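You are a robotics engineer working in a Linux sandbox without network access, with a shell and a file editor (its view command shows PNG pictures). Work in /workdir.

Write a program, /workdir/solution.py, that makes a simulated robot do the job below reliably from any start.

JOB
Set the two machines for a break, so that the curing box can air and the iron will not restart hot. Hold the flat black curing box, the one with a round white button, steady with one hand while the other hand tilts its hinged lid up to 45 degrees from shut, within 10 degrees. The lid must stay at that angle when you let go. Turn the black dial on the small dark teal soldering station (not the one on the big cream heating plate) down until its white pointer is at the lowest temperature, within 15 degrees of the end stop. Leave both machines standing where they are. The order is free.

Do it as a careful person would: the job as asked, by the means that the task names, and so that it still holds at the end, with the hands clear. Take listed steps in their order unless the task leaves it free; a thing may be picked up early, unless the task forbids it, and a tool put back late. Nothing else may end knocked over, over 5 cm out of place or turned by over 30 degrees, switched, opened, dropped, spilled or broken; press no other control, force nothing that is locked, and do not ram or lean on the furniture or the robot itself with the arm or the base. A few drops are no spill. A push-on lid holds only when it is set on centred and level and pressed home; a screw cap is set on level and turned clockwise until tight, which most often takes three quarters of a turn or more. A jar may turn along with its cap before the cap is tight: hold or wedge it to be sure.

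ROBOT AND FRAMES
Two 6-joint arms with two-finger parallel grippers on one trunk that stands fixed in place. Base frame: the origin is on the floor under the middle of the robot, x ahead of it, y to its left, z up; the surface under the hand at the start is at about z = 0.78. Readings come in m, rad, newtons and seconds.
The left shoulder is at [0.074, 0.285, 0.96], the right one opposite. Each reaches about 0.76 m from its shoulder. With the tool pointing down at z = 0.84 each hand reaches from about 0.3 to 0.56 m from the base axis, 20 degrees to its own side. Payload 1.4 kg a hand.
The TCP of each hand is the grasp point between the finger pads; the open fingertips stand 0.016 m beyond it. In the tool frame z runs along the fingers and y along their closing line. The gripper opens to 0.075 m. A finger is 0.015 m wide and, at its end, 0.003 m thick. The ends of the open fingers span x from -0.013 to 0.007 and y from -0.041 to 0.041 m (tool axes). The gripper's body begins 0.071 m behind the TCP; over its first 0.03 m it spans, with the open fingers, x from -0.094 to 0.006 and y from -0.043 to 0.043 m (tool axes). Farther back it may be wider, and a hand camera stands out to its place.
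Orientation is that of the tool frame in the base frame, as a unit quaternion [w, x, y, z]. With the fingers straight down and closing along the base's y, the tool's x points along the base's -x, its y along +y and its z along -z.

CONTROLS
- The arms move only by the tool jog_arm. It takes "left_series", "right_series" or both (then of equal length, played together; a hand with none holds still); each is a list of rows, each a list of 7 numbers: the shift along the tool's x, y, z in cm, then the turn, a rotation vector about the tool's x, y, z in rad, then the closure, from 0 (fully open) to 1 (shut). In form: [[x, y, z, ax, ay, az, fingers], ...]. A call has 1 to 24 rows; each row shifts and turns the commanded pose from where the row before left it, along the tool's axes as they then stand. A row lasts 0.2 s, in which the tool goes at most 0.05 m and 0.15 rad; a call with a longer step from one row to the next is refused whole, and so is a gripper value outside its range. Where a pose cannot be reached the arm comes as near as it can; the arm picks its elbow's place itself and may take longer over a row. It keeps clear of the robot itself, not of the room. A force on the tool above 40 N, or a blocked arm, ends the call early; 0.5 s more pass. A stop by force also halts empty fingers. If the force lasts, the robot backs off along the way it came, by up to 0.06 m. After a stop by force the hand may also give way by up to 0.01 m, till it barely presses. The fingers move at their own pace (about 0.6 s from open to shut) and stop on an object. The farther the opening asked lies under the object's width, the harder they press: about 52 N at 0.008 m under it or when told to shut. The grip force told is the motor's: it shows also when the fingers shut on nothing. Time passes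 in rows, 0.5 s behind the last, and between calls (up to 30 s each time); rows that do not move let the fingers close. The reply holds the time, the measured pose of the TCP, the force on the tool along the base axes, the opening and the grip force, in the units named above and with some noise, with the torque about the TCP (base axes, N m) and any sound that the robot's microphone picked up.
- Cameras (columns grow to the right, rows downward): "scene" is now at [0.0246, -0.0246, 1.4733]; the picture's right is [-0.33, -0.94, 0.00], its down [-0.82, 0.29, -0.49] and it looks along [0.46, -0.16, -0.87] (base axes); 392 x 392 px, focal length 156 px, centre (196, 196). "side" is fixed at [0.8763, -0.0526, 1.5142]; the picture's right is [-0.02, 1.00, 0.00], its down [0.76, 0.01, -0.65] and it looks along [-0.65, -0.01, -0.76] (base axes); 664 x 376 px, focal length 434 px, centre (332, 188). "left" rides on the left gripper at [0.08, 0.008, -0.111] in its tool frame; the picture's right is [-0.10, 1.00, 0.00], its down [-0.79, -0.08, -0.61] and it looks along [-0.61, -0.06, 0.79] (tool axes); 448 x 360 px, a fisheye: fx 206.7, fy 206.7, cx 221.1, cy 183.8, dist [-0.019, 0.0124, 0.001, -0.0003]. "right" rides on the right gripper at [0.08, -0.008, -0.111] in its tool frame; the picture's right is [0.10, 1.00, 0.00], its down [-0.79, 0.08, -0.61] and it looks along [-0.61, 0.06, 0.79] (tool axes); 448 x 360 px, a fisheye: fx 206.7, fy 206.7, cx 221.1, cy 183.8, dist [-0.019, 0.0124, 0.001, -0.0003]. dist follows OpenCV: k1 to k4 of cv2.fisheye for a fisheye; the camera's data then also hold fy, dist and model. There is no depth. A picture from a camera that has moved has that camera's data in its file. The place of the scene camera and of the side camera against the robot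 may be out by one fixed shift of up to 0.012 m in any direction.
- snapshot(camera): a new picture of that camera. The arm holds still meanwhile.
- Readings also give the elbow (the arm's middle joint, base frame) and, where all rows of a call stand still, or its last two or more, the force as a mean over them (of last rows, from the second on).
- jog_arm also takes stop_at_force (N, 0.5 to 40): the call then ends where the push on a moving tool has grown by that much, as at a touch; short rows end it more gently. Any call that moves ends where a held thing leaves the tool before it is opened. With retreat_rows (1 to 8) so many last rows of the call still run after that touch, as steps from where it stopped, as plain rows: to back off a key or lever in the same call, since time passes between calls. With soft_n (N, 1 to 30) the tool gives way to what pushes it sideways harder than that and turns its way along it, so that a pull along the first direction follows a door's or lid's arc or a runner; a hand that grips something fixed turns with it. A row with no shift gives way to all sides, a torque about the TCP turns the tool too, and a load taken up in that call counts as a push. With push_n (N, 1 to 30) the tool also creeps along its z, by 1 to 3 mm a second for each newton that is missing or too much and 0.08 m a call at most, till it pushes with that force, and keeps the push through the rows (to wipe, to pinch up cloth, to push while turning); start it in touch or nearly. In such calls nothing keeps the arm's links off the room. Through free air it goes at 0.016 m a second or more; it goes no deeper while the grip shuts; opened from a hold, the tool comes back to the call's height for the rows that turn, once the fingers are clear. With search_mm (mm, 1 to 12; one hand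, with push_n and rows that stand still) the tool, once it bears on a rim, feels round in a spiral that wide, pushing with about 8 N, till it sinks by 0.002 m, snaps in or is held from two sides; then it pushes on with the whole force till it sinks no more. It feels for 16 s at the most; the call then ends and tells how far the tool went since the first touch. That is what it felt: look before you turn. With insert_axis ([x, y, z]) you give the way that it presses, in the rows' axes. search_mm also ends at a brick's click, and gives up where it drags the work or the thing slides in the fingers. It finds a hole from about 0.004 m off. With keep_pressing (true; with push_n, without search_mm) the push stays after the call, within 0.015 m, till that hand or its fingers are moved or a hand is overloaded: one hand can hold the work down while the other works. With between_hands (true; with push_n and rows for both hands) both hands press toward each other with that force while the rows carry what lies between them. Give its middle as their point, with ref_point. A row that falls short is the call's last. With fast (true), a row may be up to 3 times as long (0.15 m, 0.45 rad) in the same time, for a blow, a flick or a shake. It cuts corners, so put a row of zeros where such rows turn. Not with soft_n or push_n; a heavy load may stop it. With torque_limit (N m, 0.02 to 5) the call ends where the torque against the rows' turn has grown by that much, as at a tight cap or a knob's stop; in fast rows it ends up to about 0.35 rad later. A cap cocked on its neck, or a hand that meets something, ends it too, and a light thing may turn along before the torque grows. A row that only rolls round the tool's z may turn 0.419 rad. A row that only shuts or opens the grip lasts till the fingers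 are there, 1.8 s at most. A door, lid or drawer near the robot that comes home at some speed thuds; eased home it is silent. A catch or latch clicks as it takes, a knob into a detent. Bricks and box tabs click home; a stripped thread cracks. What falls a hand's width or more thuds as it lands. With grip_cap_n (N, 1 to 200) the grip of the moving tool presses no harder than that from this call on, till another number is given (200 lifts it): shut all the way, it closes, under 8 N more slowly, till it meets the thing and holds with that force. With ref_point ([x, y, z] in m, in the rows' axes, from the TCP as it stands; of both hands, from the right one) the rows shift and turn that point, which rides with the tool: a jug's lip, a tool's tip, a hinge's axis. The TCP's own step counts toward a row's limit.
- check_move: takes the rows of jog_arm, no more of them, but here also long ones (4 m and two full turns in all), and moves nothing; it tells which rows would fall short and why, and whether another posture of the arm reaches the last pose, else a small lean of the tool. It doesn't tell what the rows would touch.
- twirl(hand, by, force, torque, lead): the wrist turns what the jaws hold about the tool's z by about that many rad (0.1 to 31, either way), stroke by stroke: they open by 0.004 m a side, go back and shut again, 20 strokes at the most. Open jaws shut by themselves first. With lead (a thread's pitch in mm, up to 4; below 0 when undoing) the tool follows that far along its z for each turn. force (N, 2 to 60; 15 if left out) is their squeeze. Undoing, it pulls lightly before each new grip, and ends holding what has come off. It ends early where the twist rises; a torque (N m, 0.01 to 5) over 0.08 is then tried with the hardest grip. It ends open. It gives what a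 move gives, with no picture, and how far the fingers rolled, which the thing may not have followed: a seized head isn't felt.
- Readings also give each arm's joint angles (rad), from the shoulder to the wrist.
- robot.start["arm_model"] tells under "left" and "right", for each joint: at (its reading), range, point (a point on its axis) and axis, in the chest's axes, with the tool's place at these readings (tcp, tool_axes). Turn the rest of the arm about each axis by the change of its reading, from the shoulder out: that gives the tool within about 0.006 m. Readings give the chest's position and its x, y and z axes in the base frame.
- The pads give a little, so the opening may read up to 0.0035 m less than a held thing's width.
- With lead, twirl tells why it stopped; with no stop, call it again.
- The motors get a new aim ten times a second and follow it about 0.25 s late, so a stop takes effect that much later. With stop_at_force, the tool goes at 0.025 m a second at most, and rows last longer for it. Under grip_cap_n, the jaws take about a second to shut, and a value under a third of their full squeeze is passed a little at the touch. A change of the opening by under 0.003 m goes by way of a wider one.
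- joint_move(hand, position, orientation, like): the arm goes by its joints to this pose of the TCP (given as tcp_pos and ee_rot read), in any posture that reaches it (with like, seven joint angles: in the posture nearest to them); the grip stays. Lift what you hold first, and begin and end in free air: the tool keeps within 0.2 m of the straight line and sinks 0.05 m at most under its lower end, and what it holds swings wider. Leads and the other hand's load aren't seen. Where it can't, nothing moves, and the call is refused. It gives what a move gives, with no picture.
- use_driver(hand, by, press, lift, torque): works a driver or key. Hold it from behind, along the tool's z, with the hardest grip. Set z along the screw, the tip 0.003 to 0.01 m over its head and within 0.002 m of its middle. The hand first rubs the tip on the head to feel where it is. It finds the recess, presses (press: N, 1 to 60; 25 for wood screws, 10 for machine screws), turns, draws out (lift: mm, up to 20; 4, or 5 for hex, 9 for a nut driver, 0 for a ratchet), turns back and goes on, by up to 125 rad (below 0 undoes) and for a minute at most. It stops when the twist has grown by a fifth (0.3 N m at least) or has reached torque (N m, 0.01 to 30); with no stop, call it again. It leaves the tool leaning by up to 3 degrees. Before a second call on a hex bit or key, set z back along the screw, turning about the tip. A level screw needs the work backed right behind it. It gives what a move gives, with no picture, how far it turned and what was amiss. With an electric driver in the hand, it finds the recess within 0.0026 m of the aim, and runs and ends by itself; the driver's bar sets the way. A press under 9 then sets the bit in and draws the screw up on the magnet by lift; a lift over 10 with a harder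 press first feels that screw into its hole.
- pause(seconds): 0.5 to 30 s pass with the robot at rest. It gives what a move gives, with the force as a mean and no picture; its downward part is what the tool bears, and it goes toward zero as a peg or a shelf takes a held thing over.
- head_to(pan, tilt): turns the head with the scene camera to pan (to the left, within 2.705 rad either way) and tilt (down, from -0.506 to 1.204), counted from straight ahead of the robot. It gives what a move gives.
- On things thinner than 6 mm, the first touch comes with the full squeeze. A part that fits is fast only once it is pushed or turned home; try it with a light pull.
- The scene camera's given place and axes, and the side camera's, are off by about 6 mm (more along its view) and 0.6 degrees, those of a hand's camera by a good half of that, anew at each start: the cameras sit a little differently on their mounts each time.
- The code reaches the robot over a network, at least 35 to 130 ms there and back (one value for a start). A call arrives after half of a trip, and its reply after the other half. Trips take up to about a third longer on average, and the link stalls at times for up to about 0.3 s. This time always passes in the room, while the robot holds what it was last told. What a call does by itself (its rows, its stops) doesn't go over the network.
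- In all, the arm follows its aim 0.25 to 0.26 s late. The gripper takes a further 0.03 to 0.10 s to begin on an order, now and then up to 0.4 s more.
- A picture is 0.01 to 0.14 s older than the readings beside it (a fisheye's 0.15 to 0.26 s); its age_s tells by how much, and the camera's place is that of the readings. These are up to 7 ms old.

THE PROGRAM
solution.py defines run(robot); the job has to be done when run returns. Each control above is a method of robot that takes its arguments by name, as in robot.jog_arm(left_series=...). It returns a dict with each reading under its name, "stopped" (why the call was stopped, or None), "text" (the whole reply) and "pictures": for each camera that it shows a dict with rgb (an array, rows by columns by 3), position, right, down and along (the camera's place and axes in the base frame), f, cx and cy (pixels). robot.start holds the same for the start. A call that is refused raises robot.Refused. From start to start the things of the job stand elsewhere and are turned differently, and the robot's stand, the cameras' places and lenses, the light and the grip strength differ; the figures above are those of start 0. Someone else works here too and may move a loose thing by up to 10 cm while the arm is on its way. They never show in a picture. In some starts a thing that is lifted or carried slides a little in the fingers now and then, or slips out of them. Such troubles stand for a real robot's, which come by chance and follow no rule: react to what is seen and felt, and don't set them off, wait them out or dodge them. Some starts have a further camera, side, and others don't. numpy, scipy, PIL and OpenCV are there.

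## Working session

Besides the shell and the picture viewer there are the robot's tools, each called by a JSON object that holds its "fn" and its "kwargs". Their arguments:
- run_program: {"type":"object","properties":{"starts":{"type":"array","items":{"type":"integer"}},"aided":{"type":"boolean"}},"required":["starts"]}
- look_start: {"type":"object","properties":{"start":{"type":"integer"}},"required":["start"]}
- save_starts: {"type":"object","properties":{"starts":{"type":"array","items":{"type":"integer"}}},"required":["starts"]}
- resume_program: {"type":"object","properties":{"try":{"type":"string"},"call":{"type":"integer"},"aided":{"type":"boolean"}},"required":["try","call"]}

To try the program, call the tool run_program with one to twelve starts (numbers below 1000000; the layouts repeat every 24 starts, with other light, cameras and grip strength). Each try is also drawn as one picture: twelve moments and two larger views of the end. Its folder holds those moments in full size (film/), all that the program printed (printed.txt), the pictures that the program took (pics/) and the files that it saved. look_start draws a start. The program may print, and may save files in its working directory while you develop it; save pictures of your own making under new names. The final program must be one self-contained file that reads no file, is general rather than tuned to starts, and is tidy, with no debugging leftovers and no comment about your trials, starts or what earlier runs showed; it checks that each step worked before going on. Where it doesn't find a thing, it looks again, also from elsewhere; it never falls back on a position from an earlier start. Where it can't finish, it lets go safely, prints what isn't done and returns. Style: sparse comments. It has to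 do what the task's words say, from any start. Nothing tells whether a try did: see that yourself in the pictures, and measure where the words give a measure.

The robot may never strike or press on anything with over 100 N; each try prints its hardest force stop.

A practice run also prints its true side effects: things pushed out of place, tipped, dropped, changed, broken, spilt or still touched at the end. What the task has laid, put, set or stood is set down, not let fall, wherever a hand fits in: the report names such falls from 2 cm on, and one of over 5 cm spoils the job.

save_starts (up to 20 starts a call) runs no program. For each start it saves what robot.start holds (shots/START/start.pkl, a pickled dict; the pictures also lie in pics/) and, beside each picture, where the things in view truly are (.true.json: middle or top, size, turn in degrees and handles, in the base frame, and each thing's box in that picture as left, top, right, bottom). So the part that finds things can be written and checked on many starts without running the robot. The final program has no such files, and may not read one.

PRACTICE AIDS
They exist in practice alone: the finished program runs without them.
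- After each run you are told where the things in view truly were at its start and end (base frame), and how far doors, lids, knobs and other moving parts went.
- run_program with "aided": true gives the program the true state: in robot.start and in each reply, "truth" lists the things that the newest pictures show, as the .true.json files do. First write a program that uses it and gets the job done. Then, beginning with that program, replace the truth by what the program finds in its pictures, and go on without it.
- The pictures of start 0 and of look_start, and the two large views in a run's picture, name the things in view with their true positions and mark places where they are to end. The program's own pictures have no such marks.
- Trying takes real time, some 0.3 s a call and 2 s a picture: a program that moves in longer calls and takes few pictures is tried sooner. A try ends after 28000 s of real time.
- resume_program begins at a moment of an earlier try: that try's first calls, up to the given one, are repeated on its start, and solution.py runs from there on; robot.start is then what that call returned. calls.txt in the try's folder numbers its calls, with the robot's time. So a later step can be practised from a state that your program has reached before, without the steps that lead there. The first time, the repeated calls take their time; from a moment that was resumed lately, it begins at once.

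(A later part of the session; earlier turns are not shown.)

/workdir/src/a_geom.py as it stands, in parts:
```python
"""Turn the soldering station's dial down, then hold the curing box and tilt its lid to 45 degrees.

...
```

```bash
cd /workdir && cat src/d_plan.py src/e_job.py
```

```text
# ---------------------------------------------------------------- planning

LID_GOAL = 45 * DEG
ROOM = 0.15
UNSAFE = 100

# Points on the surface of the shut fingers, from their ends back (tool axes).
SKIN = np.array([
    (np.interp(f, (0, 1), (7, np.interp(z, (-50, -27, 4, 16), (-50, -32, -14, -6)))),
     side * np.interp(f, (0, 1), (np.interp(z, (-52, -13, 16), (23.5, 6.5, 3)), 3)), z)
    for z in np.r_[16:-14:-2, -14:-50:-4] for f in np.linspace(0, 1, 6) for side in (1, -1)]) / 1000


def shortfall(share):
    """Cost of having only a share of a wanted margin; under a quarter of it is unsafe."""
    return 8 * np.maximum(0, 1 - share)**2 + UNSAFE * (share < 0.25)


def crowding(things, balls, but):
    """Cost, for each pose, of coming near the bench's clutter or the other machines."""
    centres, radii = balls
    bulk, want = radii > 0.0105, np.clip(2 * radii, 0.015, 0.03)
    cost = shortfall((centres[..., bulk, 2] - radii[bulk] - BENCH_Z - 0.012).min(-1) / 0.025)
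    for thing in (thing for thing in things.values() if thing.model is not but):
        off_switch = thing.gaps(balls, thing.model.solids[1:2]) / 0.035
        cost += shortfall(np.minimum(thing.gaps(balls) / want, off_switch).min(-1))
    return cost


def blindness(tools):
    """Cost of a poor view of the box, for each of many tool poses in the box's frame."""
    d = unit((BOX.points[::11] - tools.p[:, None]) @ tools.R - CAMERA)
    ahead = np.arctan2(-d[..., 0], d[..., 2])
    shown = np.mean((ahead > -0.17) & (ahead < 0.9) & (np.abs(d[..., 1]) < 0.75), 1)
    return 12 * np.maximum(0, 0.8 - shown)**2 + 30 * np.maximum(0, 0.07 - (tools.p + tools.R @ CAMERA)[:, 2])


def inspection_pose(rig, hand, point, height):
    """A pose from which the hand's camera looks down at the point, as steeply as the arm allows."""
    options, turns = [], (0, -0.4, 0.4)
    for lean, back, turn, up in product(np.arange(10, 56, 5) * DEG, (0, 0.02, 0.04, 0.07), turns, (0, 0.04, 0.08)):
        heading = bearing(hand, point) + turn
        pose = Pose(point + Z * (height + up) - rot(Z * heading) @ X * back, aim(heading, lean))
        d = pose.into(point) - CAMERA
        if np.arctan2(-d[0], d[2]) < 0.42:
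            unusual = abs(turn - turns[rig.setbacks % 3])
            options.append((unit(point - pose.out(CAMERA))[2] + 0.3 * unusual + 4 * up, pose))
    poses = [pose for _, pose in sorted(options, key=lambda o: o[0])]
    for pose, room in zip(poses, joints(hand, poses)[1]):
        if room > 0.04 and rig.gaps(hand, [pose]).min() > 0.025:
            return pose
    return None


def staging_pose(rig, hand, goal):
    """A pose near the goal that leaves room for the readings' error, with a free line down to it."""
    least, options = np.minimum(rig.gaps(hand, [goal]), 0.02), []
    for offset in lattice(0.025, 2, 2, 2) + 0.075 * Z:
        pose = within_reach(hand, goal.shifted(offset))
        if joints(hand, [pose])[1][0] > 0.02:
            squeeze = max(0, (least - rig.gaps(hand, line(pose, goal))).max())
            cost = np.maximum(0, 0.04 - rig.gaps(hand, [pose])).sum() + 3 * squeeze + 0.2 * norm(offset)
            options.append((cost, pose))
    if not options:
        raise Setback(f"the {hand} hand finds no way in")
    return min(options, key=lambda o: o[0])[1]


def dial_grasp(heading, lean):
    """Tool pose in the station's frame with the pads on the dial and the tips just off the case."""
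    R = aim(heading, lean)
    height = 0.004 - (SKIN @ R.T)[:, 2].min()
    return Pose(DIAL.mid - R[:, 2] * (height - DIAL.mid[2]) / np.cos(lean), R)


def plan_dial(things, hand, turn):
    """Lean, first heading (station's frame) and length of a stroke that turns the dial down."""
    station, plans = things[STATION].pose, []
    outward = bearing(hand, station.p) - station.yaw
    for strokes, lean, skew in product((1, 2, 3, 6), np.arange(15, 56, 3) * DEG, np.arange(-30, 31, 15) * DEG):
        stroke = turn / strokes
        first = outward + skew - stroke / 2
        poses = [station @ dial_grasp(first + f * stroke, lean) for f in (0, 0.5, 1)]
        poses += [pose.shifted(0.03 * Z) for pose in poses]
        room = joints(hand, poses)[1].min()
        if stroke < 90 * DEG and room > ROOM / 3:
            cost = crowding(things, arm_balls(hand, poses, 0.05), STATION).max() + shortfall(room / ROOM)
            plans.append((cost + 0.8 * strokes + 3 * lean**2 + 0.2 * abs(skew), lean, first, stroke))
    if not plans or min(plans)[0] > UNSAFE:
        raise Setback("the dial is out of reach")
    return min(plans)[1:]


def hold_pose(hold):
    """Tool pose in the box's frame with the shut fingertips on the panel.

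    A hold is heading, lean and roll, then x and y of the spot that is pressed.
    """
    heading, lean, roll, x, y = hold.T
    R = aim(heading, lean, roll)
    ends = R @ SKIN[:12].T
    low = ends[..., 2, :].min(-1)
    weight = np.exp((low[..., None, None] - ends[..., 2:, :]) / 0.001)
    foot = ((ends * weight).sum(-1) / weight.sum(-1)).T
    return Pose(np.stack([x - foot[0], y - foot[1], -low], -1), R)


def hook_pose(hook, angle, out=0.0, under=0.0):
    """Tool pose in the box's frame with the lid's tab resting on the shut, slanting fingers.

    A hook is heading, lean and roll, then x of the fingertips from the middle of the tab.
    """
    heading, lean, roll, aside = hook.T
    R, joint = aim(heading, lean, roll), BOX.joint(angle)
    x, y, z = (joint.R.T @ R @ SKIN.T).T.swapaxes(0, 1)
    dx = aside - x[:12].mean(0)
    dy = TAB.hi[1] + np.interp(angle, (0.15, 0.6), (-0.003, 0.003)) - y.max(0)
    below_tab = (y + dy > TAB.lo[1]) & (np.abs(x + dx) < TAB.half[0] + 0.001)
    dz = TAB.lo[2] - np.where(below_tab, z, z.min(0)).max(0)
    return Pose(joint.out(np.stack([TAB.mid[0] + dx, dy - out, dz - under], -1)), R)


def hook_margins(hook):
    """How far the fingertips are under the shut lid's tab, and their height to spare over the bench."""
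    at = hook_pose(hook, 0)
    x, y, z = (at.R @ SKIN[:36].T + at.p[..., None]).T.swapaxes(0, 1)
    bite = np.minimum(y - TAB.lo[1], TAB.half[0] - np.abs(x - TAB.mid[0])).max(0)
    return bite, z.min(0) - BODY.lo[2]


def hook_entry(hook, angle):
    """The poses above, before and under the tab."""
    under = 0.42 * hook_margins(hook)[1]
    before = hook_pose(hook, angle, 0.022 + 0.01 * angle, under)
    return before.shifted(0.03 * Z), before, hook_pose(hook, angle, 0, under)


def reach_cost(things, hand, stages):
    """Cost of each of many ways through some stages (box's frame), and the arm's balls (stage, way)."""
    poses, shape = [things[BOX].pose @ stage for stage in stages], (len(stages), len(stages[0].p))
    centres, radii = arm_balls(hand, poses, 0)
    balls = centres.reshape(*shape, -1, 3), radii
    room = joints(hand, poses)[1].reshape(shape).min(0)
    return shortfall(room / ROOM) + crowding(things, balls, BOX).max(0) + blindness(stages[0]), balls


def hold_cost(things, hand, holds):
    at, (_, lean, _, x, y) = hold_pose(holds), holds.T
    cost, (centres, radii) = reach_cost(things, hand, [at.shifted(0.025 * Z), at])
    skin = things[BOX].pose.out(at.p[:, None] + SKIN[::5] @ at.R.swapaxes(1, 2)), 0
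    bulk = centres[1][:, radii > 0.0105], radii[radii > 0.0105]
    lids = [things[BOX]._replace(angle=angle) for angle in (0, 0.3, 0.6, 0.87)]
    off_lid = np.min([lid.gaps(balls, [LID, TAB]).min(1) / want
                      for lid in lids for balls, want in ((skin, 0.014), (bulk, 0.025))], 0)
    off_button = things[BOX].gaps(skin, [BUTTON]).min(1) / 0.015
    off_edge = np.minimum(BODY.hi[0] - x, BODY.hi[1] - np.abs(y)) / 0.014
    cost += shortfall(off_lid) + 2 * shortfall(off_button) + shortfall(off_edge) + lean**2 + (y / 0.05)**2
    return cost, (centres[1:], radii)


def hook_cost(things, hand, hooks):
    stages = [*hook_entry(hooks, 0), hook_pose(hooks, 0.45), hook_pose(hooks, 0.85), hook_entry(hooks, LID_GOAL)[1]]
    cost, (centres, radii) = reach_cost(things, hand, stages)
    for stage, angle in (2, 0), (4, 0.85):
        bulk = centres[stage][:, radii > 0.0105], radii[radii > 0.0105]
        cost += shortfall(things[BOX]._replace(angle=angle).gaps(bulk).min(1) / 0.02)
    bite, spare = hook_margins(hooks)
    return cost + shortfall((bite - 0.007) / 0.005) + shortfall((spare - 0.008) / 0.013), (centres, radii)


def plan_lid(things):
    """The hand that holds, its hold and the other hand's hook, found by random search."""
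    rng, plans = np.random.default_rng(0), []
    for hand in SIDE:
        a, b = (bearing(h, things[BOX].pose.p) - things[BOX].pose.yaw for h in (hand, OTHER[hand]))
        low = np.array([a - 1.4, 0.2, -2, 0.056, -0.039, b - 1.4, 0.6, -2, -0.012])
        high = np.array([a + 1.4, 1.2, 2, 0.072, 0.034, b + 1.4, 1.3, 2, 0.012])
        pool = rng.uniform(low, high, (4000, 9))
        holds = pool[hold_cost(things, hand, pool[:, :5])[0].argsort()[:150], :5]
        hooks = pool[hook_cost(things, OTHER[hand], pool[:, 5:])[0].argsort()[:150], 5:]
        pool = np.c_[rng.choice(holds, 2000), rng.choice(hooks, 2000)]
        for spread in np.geomspace(0.1, 0.01, 10):
            hold_part, holder = hold_cost(things, hand, pool[:, :5])
            hook_part, lifter = hook_cost(things, OTHER[hand], pool[:, 5:])
            gap = [arms_gap((holder[0][:, k], holder[1]), (lifter[0][:, k], lifter[1])) for k in range(len(pool))]
            cost = hold_part + hook_part + 2 * shortfall(np.array(gap) / 0.045)
            best = pool[cost.argsort()[:40]]
            mixed = np.c_[best[:, :5], rng.permutation(best[:, 5:])]
            varied = np.repeat(best, 10, 0) + spread * (high - low) * rng.normal(size=(400, 9)) * rng.random((400, 9))
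            pool = np.vstack([best, mixed, np.clip(varied, low, high)])
        plans.append((cost.min(), hand, best[0, :5], best[0, 5:]))
    cost, *plan = min(plans, key=lambda p: p[0])
    if cost > UNSAFE:
        raise Setback("the two hands cannot both get at the curing box")
    return plan


# ---------------------------------------------------------------- the job

HOLD_FORCE = 6.0
ROUNDS = 7


def steer(rig, hand, seen, local, within=0.003):
    """Bring the fingertips to a pose in the machine's frame, until a new picture agrees."""
    for _ in range(4):
        rig.settle(hand, seen.pose @ local, 0.6 * within)
        _, seen = rig.sight(hand, seen)
        if norm(seen.pose.into(rig.tool(hand).out(TIP)) - local.out(TIP)) < within:
            return seen
        within += 0.0005
    raise Setback(f"the {hand} hand does not get to its place")


def approach(rig, hand, model, local, within):
    """Come from free air to a pose in the machine's frame, looking on the way."""
    thing = rig.things[model]
    rig.slip[hand] = NO_CHANGE
    stage = staging_pose(rig, hand, thing.pose @ local)
    rig.travel(hand, stage)
    _, seen = rig.sight(hand, thing)
    rig.way_out[hand] = [stage]
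    for pose in line(thing.pose.inverse() @ stage, local, 0.05, 1)[:-1]:
        seen = steer(rig, hand, seen, pose, 0.01)
        rig.way_out[hand].insert(0, seen.pose @ pose)
    seen = steer(rig, hand, seen, local, within)
    rig.way_out[hand].insert(0, seen.pose @ local.shifted(0.01 * Z))
    return seen


def turn_dial_down(rig):
    """One round at the dial; true if it is seen to be down already."""
    station = find(rig, STATION)
    hands = sorted(SIDE, key=lambda h: norm(station.pose.p - arm_base(h)))
    hand, view, station = inspect(rig, station, hands, 0.075)
    angle = read_dial(view, station)
    if angle is None:
        raise Setback("the dial's pointer does not show")
    if angle < 8 * DEG:
        return True
    lean, first, stroke = plan_dial(rig.things, hand, angle + 2 * DEG)
    grasp = dial_grasp(first, lean)
    rig.width[hand] = 0.05
    station = approach(rig, hand, STATION, grasp.shifted(0.02 * Z), 0.005)
    station = steer(rig, hand, station, grasp)
    rig.grip(hand, 0, grip_cap_n=18)
    if abs(rig.opening(hand) - 2 * DIAL.half[0]) > 0.005:
        rig.grip(hand, 0.05)
        raise Setback("the fingers missed the dial")
    at, told = rig.tool(hand), rig.told[hand]
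    arm = at.R @ grasp.into(DIAL.mid)
    turns = rot(np.outer(np.linspace(0, stroke, int(stroke / 0.07) + 2)[1:], station.pose.R[:, 2]))
    try:
        rig.play({hand: [within_reach(hand, Pose(told.p + arm - R @ arm, R @ told.R)) for R in turns]})
    finally:
        rig.way_out[hand] = [rig.tool(hand).shifted(0.05 * Z)]
    return False


def press_panel(rig, hand, hold):
    """Pin the box down with the shut fingertips, well off its button."""
    at = hold_pose(hold)
    box = approach(rig, hand, BOX, at.shifted(0.028 * Z), 0.005)
    box = steer(rig, hand, box, at.shifted(0.013 * Z))
    rig.settle(hand, box.pose @ at.shifted(0.003 * Z))
    touching = within_reach(hand, rig.told[hand].shifted(-0.003 * Z))
    rig.way_out[hand].insert(0, touching)
    rig.play({hand: [pressing(hand, touching, -force * Z) for force in np.linspace(0, HOLD_FORCE, 8)]})
    if norm(box.pose.into(rig.tool(hand).out(TIP)) - at.out(TIP)) > 0.014:
        raise Setback("the holding fingers slid off the curing box")


def lift_lid(rig, hand, hook):
    """Slide the shut fingers under the lid's tab and carry it along its arc, watching the lid."""
    held_at = rig.tool(OTHER[hand]).p
    above, before, under = hook_entry(hook, rig.lid_angle)
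    box = approach(rig, hand, BOX, above, 0.005)
    stage = rig.way_out[hand][-1]
    box = steer(rig, hand, box, before)
    rig.way_out[hand].insert(0, rig.told[hand])
    rig.settle(hand, box.pose @ Pose((before.p + under.p) / 2, under.R))
    box = steer(rig, hand, box, under)
    angle = rig.lid_angle
    while angle < LID_GOAL - 3 * DEG or box.angle < LID_GOAL - 2.5 * DEG and angle < LID_GOAL + 4 * DEG:
        if norm(rig.tool(OTHER[hand]).p - held_at) > 0.012:
            raise Setback("the holding fingers slid off the curing box")
        angle = min(angle + np.clip(LID_GOAL - box.angle, 2 * DEG, 13 * DEG), LID_GOAL + 5 * DEG)
        clear = box.pose @ hook_entry(hook, angle)[1]
        rig.way_out[hand] = [clear, Pose(np.maximum(stage.p, [-1, -1, clear.p[2] + 0.02]), stage.R)]
        rig.settle(hand, box.pose @ hook_pose(hook, angle), 0.004, 0.05)
        _, box = rig.sight(hand, box._replace(angle=angle), 0.25)
        note_lid(rig, box)
        if box.angle < angle - 10 * DEG:
            raise Setback("the lid does not follow the fingers")


def note_lid(rig, box):
    rig.lid_angle = box.angle if box.angle > 3 * DEG else 0.0
    rig.things[BOX] = rig.things[BOX]._replace(angle=rig.lid_angle)


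def tilt_lid(rig):
    """One round at the box; true if its lid is seen to stand right already."""
    box = find(rig, BOX)
    hands = sorted(SIDE, key=lambda h: box.pose.into(arm_base(h))[1])
    _, view, box = inspect(rig, box, hands, 0.14, 0.2 if box.angle else 1e-4)
    note_lid(rig, read_lid(view, box))
    if abs(rig.lid_angle - LID_GOAL) < 7 * DEG:
        return True
    if rig.lid_angle > LID_GOAL:
        raise Setback("the lid stands too far open")
    holder, hold, hook = plan_lid(rig.things)
    rig.width = dict.fromkeys(SIDE, 0.0)
    park(rig, [OTHER[holder]])
    press_panel(rig, holder, hold)
    lift_lid(rig, OTHER[holder], hook)
    return False


def clear_hands(rig):
    for action in rig.withdraw, rig.withdraw, lambda: park(rig), lambda: park(rig):
        try:
            action()
        except Setback as setback:
            print(f"While clearing the hands: {setback}.")


def see_to(rig, model, work):
    """Repeat a piece of work until it is seen to be done; gives the reason if it never is."""
    reason = "it does not stay as set"
    for _ in range(ROUNDS):
        try:
            if work(rig):
                return None
            rig.withdraw()
        except Setback as setback:
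            reason = setback
            rig.setbacks += 1
            clear_hands(rig)
            rig.things.pop(model, None)
    return reason


def run(robot):
    rig = Rig(robot)
    wake_up(rig)
    for model, work, aim_ in (STATION, turn_dial_down, "turning the dial down"), (BOX, tilt_lid, "tilting the lid"):
        reason = see_to(rig, model, work)
        if reason:
            print(f"Not done: {aim_}, because {reason}.")
    clear_hands(rig)
```

```bash
cd /workdir && cat dev/build.sh dev/wrap.py dev/show.py dev/common.py dev/stiff.py dev/plantest.py; ls runs; ls runs/006_start27 | head -30; ls shots | head -50
```

```text
cd /workdir; cat src/[a-e]_*.py > dev/sol.py; cat dev/sol.py $1 dev/wrap.py > solution.py


# ======== development wrapper
import pickle as _pk, time as _tm, traceback as _tb
np.set_printoptions(precision=3, suppress=True, linewidth=170, legacy='1.25')
_LOG = []; _TXT = []
def dbg(*a): _TXT.append(' '.join(str(x) for x in a))
class _Spy:
    def __init__(s, r): s._r = r; s.start = r.start; s.Refused = r.Refused; s.n = 0; _LOG.append(('start', {}, r.start))
    def __getattr__(s, k):
        def f(**kw):
            r = getattr(s._r, k)(**kw); s.n += k != 'check_move'; _LOG.append((k, kw, r))
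            return r
        return f
def _hook():
    op, os_ = Rig.play, Rig.sight
    def play(s, paths, **o):
        try: op(s, paths, **o)
        finally:
            for h in paths:
                r = s.readings
                dbg(f"#{s.robot.n} t={r['time']:.1f} {h[0]} n={len(paths[h])}", s.told[h].p, 'err', (1000*(s.tool(h).p-s.told[h].p)).round(1), (rotvec(s.tool(h).R@s.told[h].R.T)/DEG).round(1), 'F', r[h+'_contact_force'], 'w', r[h+'_grip_width'], r['stopped'] or '')
    def sight(s, hand, thing, play=1e-4):
        _LOG.append(('sight', dict(hand=hand, name=thing.model.name, p=thing.pose.p, R=thing.pose.R, angle=thing.angle, play=play, mount=s.mount[hand]), None))
        v, t = os_(s, hand, thing, play)
        _LOG.append(('seen', dict(p=t.pose.p, R=t.pose.R, angle=t.angle, support=t.support), None))
        dbg(f'  #{s.robot.n} SEE {hand[0]} {t.model.name} {t.support:.2f}', t.pose.p, 'd', (1000*(t.pose.p-thing.pose.p)).round(1), (rotvec(t.pose.R@thing.pose.R.T)/DEG).round(1), 'ang %.1f' % (t.angle/DEG), 'tcp', (1000*t.pose.into(s.tool(hand).out(TIP))).round(1))
        return v, t
    Rig.play, Rig.sight = play, sight
    def tap(name, show):
        f = globals().get(name)
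        if f:
            def g(*a, **k):
                t = _tm.process_time(); r = f(*a, **k); dbg('  ', name, '%.1fs' % (_tm.process_time()-t), show(r, *a)); return r
            globals()[name] = g
    tap('detect', lambda r, *a: r and (r.model.name, r.pose.p, round(float(r.pose.yaw/DEG)), round(float(r.support), 2)))
    tap('mount_error', lambda r, *a: r*1000)
    tap('read_dial', lambda r, *a: r and round(r/DEG, 1))
    tap('read_lid', lambda r, *a: (round(r.angle/DEG, 1), round(r.support, 2)))
    tap('plan_dial', lambda r, *a: np.array(r)/DEG)
    tap('plan_lid', lambda r, *a: (_LOG.append(('plan', dict(plan=r, things={m.name: (t.pose.p, t.pose.R) for m, t in a[0].items()}), None)), r)[1])
    tap('staging_pose', lambda r, *a: r.p - a[2].p)
    tap('inspect', lambda r, *a: [(m.name[:4], t.pose.p[:2], round(float(t.pose.yaw/DEG)), round(float(t.support), 2)) for m, t in a[0].things.items()])
    oi = Setback.__init__
    def init(s, *a): oi(s, *a); dbg('SETBACK', *a)
    Setback.__init__ = init
_hook()
_run = run
def run(robot):
    try: _run(_Spy(robot))
    except Exception: print(_tb.format_exc()[-900:])
    finally:
        _pk.dump(_LOG, open('log.pkl', 'wb')); open('dbg.txt', 'w').write('\n'.join(_TXT)+'\n')
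import sys
from common import *
from sol import *
np.set_printoptions(precision=3,suppress=True,linewidth=170)
MOD={m.name:m for m in(BOX,STATION,FAN)}
def rundir(n): return sorted(glob.glob('/workdir/runs/*_start%d/log.pkl'%int(n)))[-1][:-8]
def shots(n):
    L=pickle.load(open(rundir(n)+'/log.pkl','rb')); out=[]; k=-1; ask=None
    class R: start=L[0][2]
    g=Rig(R)
    for name,kw,r in L:
        if name=='sight': ask=kw; g.mount[kw['hand']]=kw['mount']; continue
        if name=='seen': out[-1]['seen']=Thing(out[-1]['ask'].model,Pose(kw['p'],kw['R']),kw['angle'],kw['support']); continue
        if r is None: continue
        k+=name!='check_move'
        if 'left_tcp_pos' in r: g.readings=r
        if name=='snapshot':
            h=kw['camera']; d=dict(k=k,hand=h,pic=r['pictures'][h],ask=None,seen=None,truth=r.get('truth'))
            if h in SIDE:
                v=View(d['pic'],g.tool(h).R@g.mount[h]); v.rgb=d['pic']['rgb']; v.hide_own_hand(g.tool(h),g.opening(h)); g.width={x:g.opening(x) for x in SIDE}; v.hide_balls(g.balls(OTHER[h])); d.update(view=v,tool=g.tool(h),width=g.opening(h))
                if ask: d.update(ask=Thing(MOD[ask['name']],Pose(ask['p'],ask['R']),ask['angle'],0),play=ask['play'])
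                ask=None
            out.append(d)
    return out
def draw(view,th,size=380,label='',dots=True,tool=None):
    c=view.centre; k=size/430
    if th:
        uv=view.project(th.pose.out(th.model.shape(th.angle))); u=np.clip(uv,0,[448,360]); c=(u.min(0)+u.max(0))/2; k=size/(np.ptp(u,axis=0).max()*1.2+10)
    im=cv2.warpAffine(view.rgb,np.c_[np.eye(2)*k,size/2-k*c],(size,size),flags=cv2.INTER_CUBIC)
    im=np.clip(330*(im/255.)**.55,0,255).astype(np.uint8)[:,:,::-1].copy()
    if th and dots:
        keep,n,step=th.model.edges(view,th.pose,th.angle)
        if len(keep):
            off,conf=nearest_edges(view,uv[keep],n,step,2)
            for p,g in zip(uv[keep],conf*np.exp(-(off/1.2)**2)):
                x,y=np.round((p-c)*k+size/2).astype(int); cv2.rectangle(im,(x,y),(x+1,y+1),(0,255,0) if g>.4 else (0,0,255),-1)
        label+=' %.2f a%.0f'%(th.support,th.angle/DEG)
    cv2.putText(im,label,(3,14),0,0.45,(0,255,255),1); return im
if __name__=='__main__':
    S=shots(sys.argv[1]); ks=list(map(int,sys.argv[2:])); ims=[]; last=None
    for d in S:
        last=d['seen'] or d['ask'] or last
        if ks and d['k'] not in ks: continue
        if 'view' in d: ims.append(draw(d['view'],d['seen'] or d['ask'],label=f"{d['k']} {d['hand']}"))
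        else:
            u,v=project(d['pic'],last.pose.p+[0,0,.03]); ims.append(gam(cv2.warpAffine(d['pic']['rgb'],np.array([[2,0,190-2*u],[0,2,250-2*v]]),(380,380),flags=cv2.INTER_CUBIC),.5)[:,:,::-1])
    cv2.imwrite('/workdir/dev/out/a.png',grid(ims[:12],4)); print([(d['k'],d['hand'][0]) for d in S])
import pickle,json,glob,numpy as np, cv2
def truth(s):
    T={}
    for f in glob.glob(f'/workdir/shots/{s}/pics/*.true.json'):
        for t in json.load(open(f))['things']:
            T.setdefault(t['name'],t)
            T[t['name']].setdefault('cams',[]).append(f.split('_')[-1].split('.')[0])
    return T
def start(s): return pickle.load(open(f'/workdir/shots/{s}/start.pkl','rb'))
def project(c,P):
    P=np.asarray(P,float)
    R=np.array([c['right'],c['down'],c['along']],float)
    q=(P-np.asarray(c['position']))@R.T
    if c.get('model')=='fisheye':
        r=np.hypot(q[...,0],q[...,1]); th=np.arctan2(r,q[...,2]); k=c['dist']
        td=th*(1+k[0]*th**2+k[1]*th**4+k[2]*th**6+k[3]*th**8)
        s=td/np.maximum(r,1e-9)
        return np.stack([c['cx']+c['f']*q[...,0]*s,c['cy']+c['fy']*q[...,1]*s],-1)
    z=np.maximum(q[...,2],1e-6)
    return np.stack([c['cx']+c['f']*q[...,0]/z,c['cy']+c['f']*q[...,1]/z],-1)
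def ortho(c,cx,cy,z,half,res,img=None):
    n=int(2*half/res)
    u=(np.arange(n)-n/2+.5)*res
    X=cx-u[:,None]+0*u[None,:]; Y=cy-u[None,:]+0*u[:,None]
    uv=project(c,np.stack([X,Y,0*X+z],-1)).astype(np.float32)
    return cv2.remap(c['rgb'] if img is None else img,uv[...,0]-.5,uv[...,1]-.5,cv2.INTER_CUBIC)
def gam(im,g=0.55): return (255*(im/255.)**g).astype(np.uint8)
def grid(ims,n):
    while len(ims)%n: ims=ims+[np.zeros_like(ims[0])]
    return np.vstack([np.hstack(ims[i:i+n]) for i in range(0,len(ims),n)])
def pic(path):
    c=json.load(open(path+'.json')); c['rgb']=cv2.imread(path+'.png')[:,:,::-1].copy()
    for k in('position','right','down','along'): c[k]=np.array(c[k])
    return c
def boxframe(T):
    l=T['curing box lid']; a=np.array(l['axis']); u=-a/np.linalg.norm(a); b=T['UV curing box']
    y=np.radians(b['yaw']); u2=np.array([np.cos(y),np.sin(y),u[2]]); u=u+u2; u/=np.linalg.norm(u)
    v=np.cross([0,0,1],u); v/=np.linalg.norm(v); w=np.cross(u,v)
    return np.array(b['centre'])+0.015*w,np.array([u,v,w]).T
def plane(c,o,a,b,ra,rb,res,g=.5,gain=1.,tick=0.01):
    A=np.arange(ra[0],ra[1],res); B=np.arange(rb[0],rb[1],res)
    uv=project(c,np.asarray(o)+A[None,:,None]*np.asarray(a)+B[:,None,None]*np.asarray(b)).astype(np.float32)
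    im=cv2.remap(c['rgb'],uv[...,0]-.5,uv[...,1]-.5,cv2.INTER_CUBIC)
    im=np.clip(gam(im,g)*gain,0,255).astype(np.uint8)[:,:,::-1].copy()
    for x in np.arange(np.ceil(ra[0]/tick),ra[1]/tick):
        for y in np.arange(np.ceil(rb[0]/tick),rb[1]/tick):
            cv2.circle(im,(int(round((x*tick-ra[0])/res)),int(round((y*tick-rb[0])/res))),1,(0,0,255) if x==0 or y==0 else ((255,0,0) if x%5==0 and y%5==0 else (0,160,0)),-1)
    return im
from show import *
def jac(hand,q):
    a=tool_pose(hand,q); J=[]
    for k in range(6):
        b=tool_pose(hand,q+1e-6*np.eye(6)[k]); J.append(np.r_[b.p-a.p,rotvec(b.R@a.R.T)]/1e-6)
    return np.array(J).T
def series(n):
    L=pickle.load(open(rundir(n)+'/log.pkl','rb'))
    class R: start=L[0][2]
    g=Rig(R); out=[]; k=0
    for name,kw,r in L[1:]:
        if r is None: continue
        k+=1
        if name!='jog_arm': continue
        g.readings=r
        for h in SIDE:
            if h+'_series' in kw:
                for row in kw[h+'_series']: g.told[h]=g.told[h]@Pose(np.array(row[:3])/100,rot(row[3:6]))
                q=np.array(r[h+'_joint angles']); qc=joints(h,[g.told[h]])[0][0]; qr=joints(h,[g.tool(h)])[0][0]
                tau=jac(h,qr).T@np.r_[r[h+'_contact_force'],r[h+'_moment']]
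                out.append((k,h,qr-qc,tau,qr))
    return out
if __name__=='__main__':
    o=series(5); D=np.array([x[2] for x in o]); T=np.array([x[3] for x in o])
    for j in range(6):
        A=np.c_[D[:,j],np.ones(len(D))]; c=np.linalg.lstsq(A,T[:,j],rcond=None)[0]; print(j,c,np.std(T[:,j]-A@c),np.percentile(D[:40,j],[3,50,97]))
    for x in o:
        if 60<=x[0]<=75 or 91<=x[0]<=126: print(x[0],x[1][0],(x[2]*1000).round(),x[3].round(2))
from common import *
from sol import *
import time,sys
np.set_printoptions(precision=3,suppress=True)
def world(s):
    T=truth(s); o,R=boxframe(T); y=-45*DEG if s==13 else -90*DEG; Rs=rot(Z*y); d=np.array(T['temperature dial']['pivot'])
    if s==23: f=np.array([.52,-.18,.791])
    else: f=d+Rs@[.313,-.044,-.037]
    return {BOX:Thing(BOX,Pose(o,R),0.,1),STATION:Thing(STATION,Pose(d,Rs),0.,1),FAN:Thing(FAN,Pose(f,Rs),0.,1)}
def ang(R):
    h=np.arctan2(R[1,2],R[0,2]); l=np.arccos(-R[2,2]); return np.round(np.array([h,l,rotvec(aim(h,l).T@R)[2]])/DEG).astype(int)
def describe(W,h,a,k):
    b=W[BOX].pose; (ca,),A=hold_cost(W,h,a[None]); (ck,),K=hook_cost(W,OTHER[h],k[None]); A=A[0][:,0],A[1]; K=K[0][:,0],K[1]
    g=lambda o:' '.join('%s%d'%(n,1000*v) for n,v in [('S',W[STATION].gaps(o).min()),('F',W[FAN].gaps(o).min() if FAN in W else 1),('B',(o[0][...,2]-o[1])[:,o[1]>.0105].min()-.78)] if v<.035)
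    at=b@hold_pose(a); sk=(at.out(SKIN),0); lid=min(W[BOX]._replace(angle=x).gaps(sk,[LID,TAB]).min() for x in np.arange(0,.88,.05))
    d=lambda v:'%d %d %d'%(wrap(v[0]+b.yaw)/DEG,v[1]/DEG,v[2]/DEG)
    return (f"hold {h[0]} {d(a)} ({a[3]*1000:.0f},{a[4]*1000:.0f}) c{ca:.1f} r{joints(h,[at])[1][0]:.2f} lid{lid*1000:.0f} but{1000*W[BOX].gaps(sk,[BUTTON]).min():.0f} {g(A)} | hook {d(k)} x{k[3]*1000:.0f} c{ck:.1f} bite{hook_margins(k)[0]*1000:.0f} sp{hook_margins(k)[1]*1000:.0f} {g(K)} | gap {1000*arms_gap(A,K):.0f}"),A,K
if __name__=='__main__':
  for s in map(int,sys.argv[1:]) if sys.argv[1:] else range(24):
    W=world(s); t=time.time()
    try: print(s,describe(W,*plan_lid(W))[0],'%.0fs'%(time.time()-t))
    except Setback as e: print(s,e)
003_start2
004_start15
005_start0
006_start27
006_start35
007_start27
calls.txt
dbg.txt
film
film.png
log.pkl
pics
printed.txt
solution.py
0
1
10
11
12
13
14
15
16
17
18
19
2
20
21
22
23
3
4
5
6
7
8
9
```

```bash
cd /workdir && sed 's/soldering station/S/; s/curing box/B/; s/array//g; s/  */ /g' runs/006_start35/dbg.txt | cut -c1-170 | tail -75
```

```text
#49 t=74.3 r n=3 [ 0.508 -0.157 0.879] err [ 3.8 -1.6 -1.8] [-0. 0.1 -0.7] F [3.6, -0.2, -3.3] w 0.0 
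#50 t=78.1 r n=16 [ 0.357 -0.255 1.03 ] err [ 0.1 0.9 -4.1] [0.1 0.6 0.7] F [-0.8, 0.8, -3.3] w 0.0 
#51 t=80.3 l n=8 [0.461 0.054 1.03 ] err [-1.2 0.9 3. ] [-0.3 -0.3 0.3] F [-8.6, 5.2, -5.9] w 0.0752 
#54 t=83.7 l n=8 [0.357 0.255 1.03 ] err [ 0.5 -0.6 0.1] [ 0.1 0. -0.2] F [5.1, -0.9, 4.5] w 0.0752 
#55 t=85.9 r n=8 [ 0.461 -0.054 1.03 ] err [-1.7 -3.9 2.4] [-0.1 0.2 -0.2] F [-6.3, -4.6, -5.0] w 0.0752 
 detect 1.3s ('B', ([ 0.564, -0.086, 0.823]), -65, 0.66)
 detect 1.2s ('B', ([ 0.54 , -0.077, 0.794]), -67, 0.7)
 detect 0.5s ('S', ([0.617, 0.074, 0.834]), -86, 0.71)
 detect 0.5s ('S', ([0.602, 0.077, 0.805]), -89, 0.56)
 detect 0.4s ('fume fan', ([ 0.594, -0.257, 0.806]), -87, 0.65)
 detect 0.4s ('fume fan', ([0.329, 0.632, 0.766]), -27, 0.4)
#58 t=93.0 r n=5 [ 0.554 -0.074 0.953] err [-4.5 0.1 3.1] [0.1 0.2 0.6] F [-12.7, -5.6, -4.6] w 0.0752 
 #60 SEE r B 0.68 [ 0.544 -0.079 0.804] d [-9.7 -5.2 -8.9] [-0.6 3.7 0.2] ang 1.9 tcp [ -2.7 4.6 140.7]
 inspect 0.5s [('sold', ([0.616, 0.075]), -90, 0.55), ('fume', ([ 0.569, -0.242]), -89, 0.58), ('curi', ([ 0.552, -0.078]), -67, 0.68)]
 read_lid 0.3s (1.9, 0.68)
 plan_lid 9.1s ['right', ([ 1.724, 1.107, 1.279, 0.071, -0.038]), ([ 0.201, 0.952, 1.496, -0.009])]
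 staging_pose 0.3s [-0.025 0. 0.025]
#61 t=107.5 r n=13 [ 0.511 -0.168 0.878] err [1. 0.9 4.7] [-0.5 -0.3 0.2] F [0.6, 0.8, 3.8] w 0.0 
 #63 SEE r B 0.57 [ 0.553 -0.068 0.799] d [ 0.7 10.3 -13.6] [2.7 3.1 1.7] ang 0.0 tcp [ 66.7 -68.4 79.2]
#64 t=110.7 r n=6 [ 0.54 -0.161 0.831] err [-3.3 0.7 0.1] [-0.4 0.3 0.2] F [-5.9, 0.4, 3.4] w 0.0 
#65 t=111.5 r n=1 [ 0.544 -0.161 0.835] err [-1.3 0.7 0.4] [-0.4 -0.6 0.2] F [-4.5, 0.6, 2.1] w 0.0 
 #67 SEE r B 0.54 [ 0.557 -0.069 0.802] d [ 4.2 -1.6 2.7] [-0.3 0.8 0.1] ang 0.0 tcp [ 72.4 -39.3 30.4]
#68 t=113.8 r n=2 [ 0.546 -0.161 0.823] err [-1.8 1.1 3.1] [-0.2 -0.2 0.2] F [-3.7, 0.5, 2.6] w 0.0 
#69 t=114.6 r n=1 [ 0.547 -0.162 0.821] err [-1.5 1.6 3.2] [-0.2 0. 0.2] F [-3.9, 1.0, 1.5] w 0.0 
 #71 SEE r B 0.50 [ 0.555 -0.07 0.804] d [-1.7 -0.7 1.8] [-0.1 -0.4 -0.8] ang 0.0 tcp [ 75. -34.3 16.2]
#72 t=116.8 r n=1 [ 0.543 -0.163 0.823] err [-0.3 0.9 -1. ] [-0.1 0.2 0.3] F [2.3, 0.7, -1.1] w 0.0 
#73 t=117.6 r n=1 [ 0.542 -0.162 0.827] err [-0.3 0.1 -4.8] [-0.1 0.3 0.4] F [3.3, -0.6, -2.8] w 0.0 
#74 t=118.4 r n=1 [ 0.542 -0.161 0.831] err [ 0.5 0.4 -2.9] [-0.1 -0.2 0.3] F [2.8, 0.6, -4.1] w 0.0 
#75 t=119.2 r n=1 [ 0.541 -0.162 0.829] err [-0.3 0.5 -2.6] [-0.2 0.1 0.3] F [3.7, -0.1, -2.5] w 0.0 
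 #77 SEE r B 0.50 [ 0.555 -0.068 0.804] d [-0.8 1.8 0.1] [ 0.2 -0.4 0.1] ang 0.0 tcp [ 76.1 -38.5 18.6]
#78 t=121.5 r n=2 [ 0.541 -0.159 0.818] err [ 2.2 -0.8 6.5] [-0.2 -0.5 0.3] F [-0.8, -0.9, 2.6] w 0.0 
#79 t=122.3 r n=1 [ 0.538 -0.158 0.809] err [ 2.3 -2.1 5.3] [-0.3 -0.4 0.2] F [3.1, -1.1, 0.5] w 0.0 
#80 t=124.5 r n=8 [ 0.513 -0.165 0.764] err [28.8 2.2 43.9] [ 1.9 -9.1 0.2] F [1.1, -0.7, 7.5] w 0.0 
 staging_pose 0.3s [-0.025 0. 0.025]
#81 t=129.1 l n=18 [ 0.437 -0.073 0.86 ] err [ 1.5 -0.9 6.4] [-0.2 -0.2 0.6] F [1.3, 0.3, 2.8] w 0.0127 
 #83 SEE l B 0.67 [ 0.544 -0.081 0.823] d [-8.3 -3.2 9.7] [0.4 3.1 1.2] ang 0.0 tcp [-39.3 -92.4 30.6]
#84 t=131.7 l n=3 [ 0.454 -0.078 0.843] err [-1.2 -1.6 4.6] [-0.3 -0.8 -0.2] F [-4.9, 4.4, 2.2] w 0.0002 
#85 t=132.5 l n=1 [ 0.456 -0.077 0.845] err [-1.5 -0.8 3.1] [-0.2 -0.4 0. ] F [-4.7, 5.5, 1.5] w 0.0002 
 #87 SEE l B 0.64 [ 0.546 -0.078 0.822] d [ 1.8 3. -0.3] [ 0.5 -0.3 0.5] ang 0.0 tcp [-27.7 -80.8 13.5]
#88 t=135.1 l n=3 [ 0.456 -0.075 0.816] err [ 0.4 -2.8 7.1] [-0.5 -0.2 -0.2] F [-0.2, -1.6, 1.2] w 0.0002 
#89 t=135.9 l n=1 [ 0.455 -0.073 0.812] err [ 0.1 -3.2 7.3] [-0.5 -0.2 -0.2] F [0.1, 0.1, 1.4] w 0.0002 
 #91 SEE l B 0.64 [ 0.546 -0.076 0.824] d [0.2 2. 1.2] [-0.9 0.1 -0.1] ang 0.0 tcp [-26.3 -80. -17.2]
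#92 t=138.2 l n=2 [ 0.465 -0.066 0.813] err [-0.4 -1.7 5.2] [-0.3 -0.2 0.2] F [-2.2, 1.2, 1.7] w 0.0002 
#93 t=139.0 l n=1 [ 0.466 -0.067 0.815] err [-1.2 -0.8 3.9] [-0.3 -0.2 0.2] F [-2.6, 1.2, 0.0] w 0.0002 
#94 t=139.9 l n=2 [ 0.477 -0.064 0.815] err [-1.1 -0.5 4.7] [-0.5 -0.3 0.2] F [-2.9, 2.8, 1.9] w 0.0002 
 #96 SEE l B 0.69 [ 0.546 -0.077 0.825] d [-0.3 -1.1 1. ] [ 0.2 -0.5 0. ] ang 0.0 tcp [-29.4 -55.7 -15.4]
#97 t=142.5 l n=3 [ 0.478 -0.065 0.845] err [ -4.2 2.2 -10.5] [ 0.5 0.9 -0. ] F [0.1, -0.3, -4.4] w 0.0002 
#98 t=143.5 l n=2 [ 0.482 -0.068 0.86 ] err [ -6.9 4.6 -17.7] [1.5 2. 0. ] F [-0.8, 1.0, -4.8] w 0.0002 
#99 t=144.3 l n=1 [ 0.484 -0.07 0.868] err [-10.1 6.1 -22.4] [ 2.2 2.6 -0. ] F [0.6, 0.1, -4.9] w 0.0002 
#100 t=145.1 l n=1 [ 0.488 -0.072 0.872] err [-12.2 8.7 -26.8] [2.9 3.5 0.1] F [-3.6, 2.9, -2.8] w 0.0002 
#101 t=145.9 l n=1 [ 0.49 -0.075 0.877] err [-13.9 11.2 -30.1] [3.4 4. 0.1] F [-4.0, 2.5, -4.0] w 0.0002 
#102 t=146.7 l n=1 [ 0.492 -0.077 0.881] err [-15.7 13. -32.6] [3.9 4.7 0.2] F [-4.4, 2.5, -3.1] w 0.0002 
 #104 SEE l B 0.64 [ 0.547 -0.081 0.823] d [ 1.4 -3.2 -1.5] [ 1.2 -2. 0.9] ang 9.8 tcp [-35.2 -55.9 14.7]
#105 t=149.3 l n=3 [ 0.501 -0.081 0.901] err [-16.4 15.4 -37.1] [4.4 6. 0.9] F [1.9, -0.9, -2.7] w 0.0002 
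#106 t=150.1 l n=1 [ 0.501 -0.084 0.906] err [-16.5 17.3 -38.6] [4.4 6. 0.9] F [-3.8, 4.3, -1.9] w 0.0002 
 #108 SEE l B 0.63 [ 0.551 -0.086 0.826] d [ 4.4 -5.7 3.4] [ 1.4 1.9 -2.4] ang 17.9 tcp [-36. -51.9 28. ]
#109 t=152.9 l n=4 [ 0.519 -0.087 0.932] err [-1.8 6.6 -8.1] [1.1 1.2 1.3] F [-0.5, 1.3, -0.7] w 0.0002 
#110 t=154.3 l n=4 [ 0.503 -0.076 0.901] err [ 0.1 0.8 -7.2] [0.7 0.7 0.7] F [6.4, -4.6, -1.1] w 0.0002 
#111 t=155.1 l n=1 [ 0.501 -0.07 0.9 ] err [-0.6 0.1 -9. ] [0.8 0.8 0.5] F [4.9, -4.0, -2.1] w 0.0002 
 #113 SEE l B 0.56 [ 0.551 -0.084 0.824] d [-0.8 1.9 -2.3] [-1.3 0.5 0.4] ang 49.7 tcp [-25.1 -40. 55.4]
#114 t=157.4 l n=1 [ 0.504 -0.065 0.903] err [-1.6 -0.9 -8.3] [1. 0.5 0.1] F [5.9, -6.7, -1.7] w 0.0002 
 #116 SEE l B 0.58 [ 0.551 -0.084 0.824] d [ 0.2 0.1 -0.3] [ 0.2 -0.2 0.1] ang 49.9 tcp [-28.3 -37. 59.5]
#117 t=159.6 l n=1 [ 0.507 -0.064 0.904] err [-2.3 0.4 -9. ] [0.7 0.8 0.2] F [1.0, -0.5, -2.0] w 0.0002 
 #119 SEE l B 0.61 [ 0.551 -0.085 0.824] d [-0.2 -0.5 0.2] [-0.1 -0.1 -0.1] ang 50.1 tcp [-29.7 -33.8 60. ]
#120 t=162.0 l n=2 [ 0.481 -0.075 0.911] err [ 0.4 1. -7.6] [ 0.5 0.8 -0.1] F [7.0, -5.9, -2.7] w 0.0002 
#121 t=163.2 l n=3 [ 0.437 -0.073 0.931] err [-0.1 -0.6 -6.5] [ 0.6 0.4 -0.2] F [5.4, -4.6, -0.7] w 0.0002 
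#122 t=164.3 r n=3 [ 0.538 -0.158 0.806] err [ 3.8 -3.1 6.8] [ 0.3 -1.4 -0.3] F [1.6, 0.4, -0.9] w 0.0 
#123 t=165.5 r n=3 [ 0.547 -0.162 0.849] err [-3. 0. -7.2] [-0. 1. -0.2] F [-1.1, 0.5, -4.1] w 0.0 
#124 t=166.8 r n=3 [ 0.511 -0.168 0.878] err [ 0.4 -0.9 -3.1] [0.3 0.8 0.1] F [3.1, 0.6, -2.6] w 0.0 
#125 t=171.0 l n=18 [0.357 0.255 1.03 ] err [-2.5 -2.9 -5.2] [-0. 0.5 -0.5] F [3.2, -2.6, 0.2] w 0.0002 
#126 t=174.8 r n=16 [ 0.552 -0.078 0.953] err [-1.3 -1.2 3.9] [ 0.5 -0.2 -0. ] F [-0.5, -0.7, -0.5] w 0.0748 
 #128 SEE r B 0.69 [ 0.548 -0.076 0.803] d [ -4.2 1.7 -10. ] [ 0.3 3.2 -0.3] ang 49.9 tcp [ -0.2 1.7 142. ]
 inspect 0.5s [('sold', ([0.614, 0.085]), -88, 0.52), ('fume', ([ 0.571, -0.234]), -90, 0.61), ('curi', ([ 0.555, -0.072]), -68, 0.69)]
 read_lid 0.2s (50.0, 0.69)
#129 t=179.0 r n=9 [ 0.357 -0.255 1.03 ] err [3.8 1.4 1.9] [-0.1 -0.8 0.4] F [4.5, 2.4, 3.0] w 0.0748 
```

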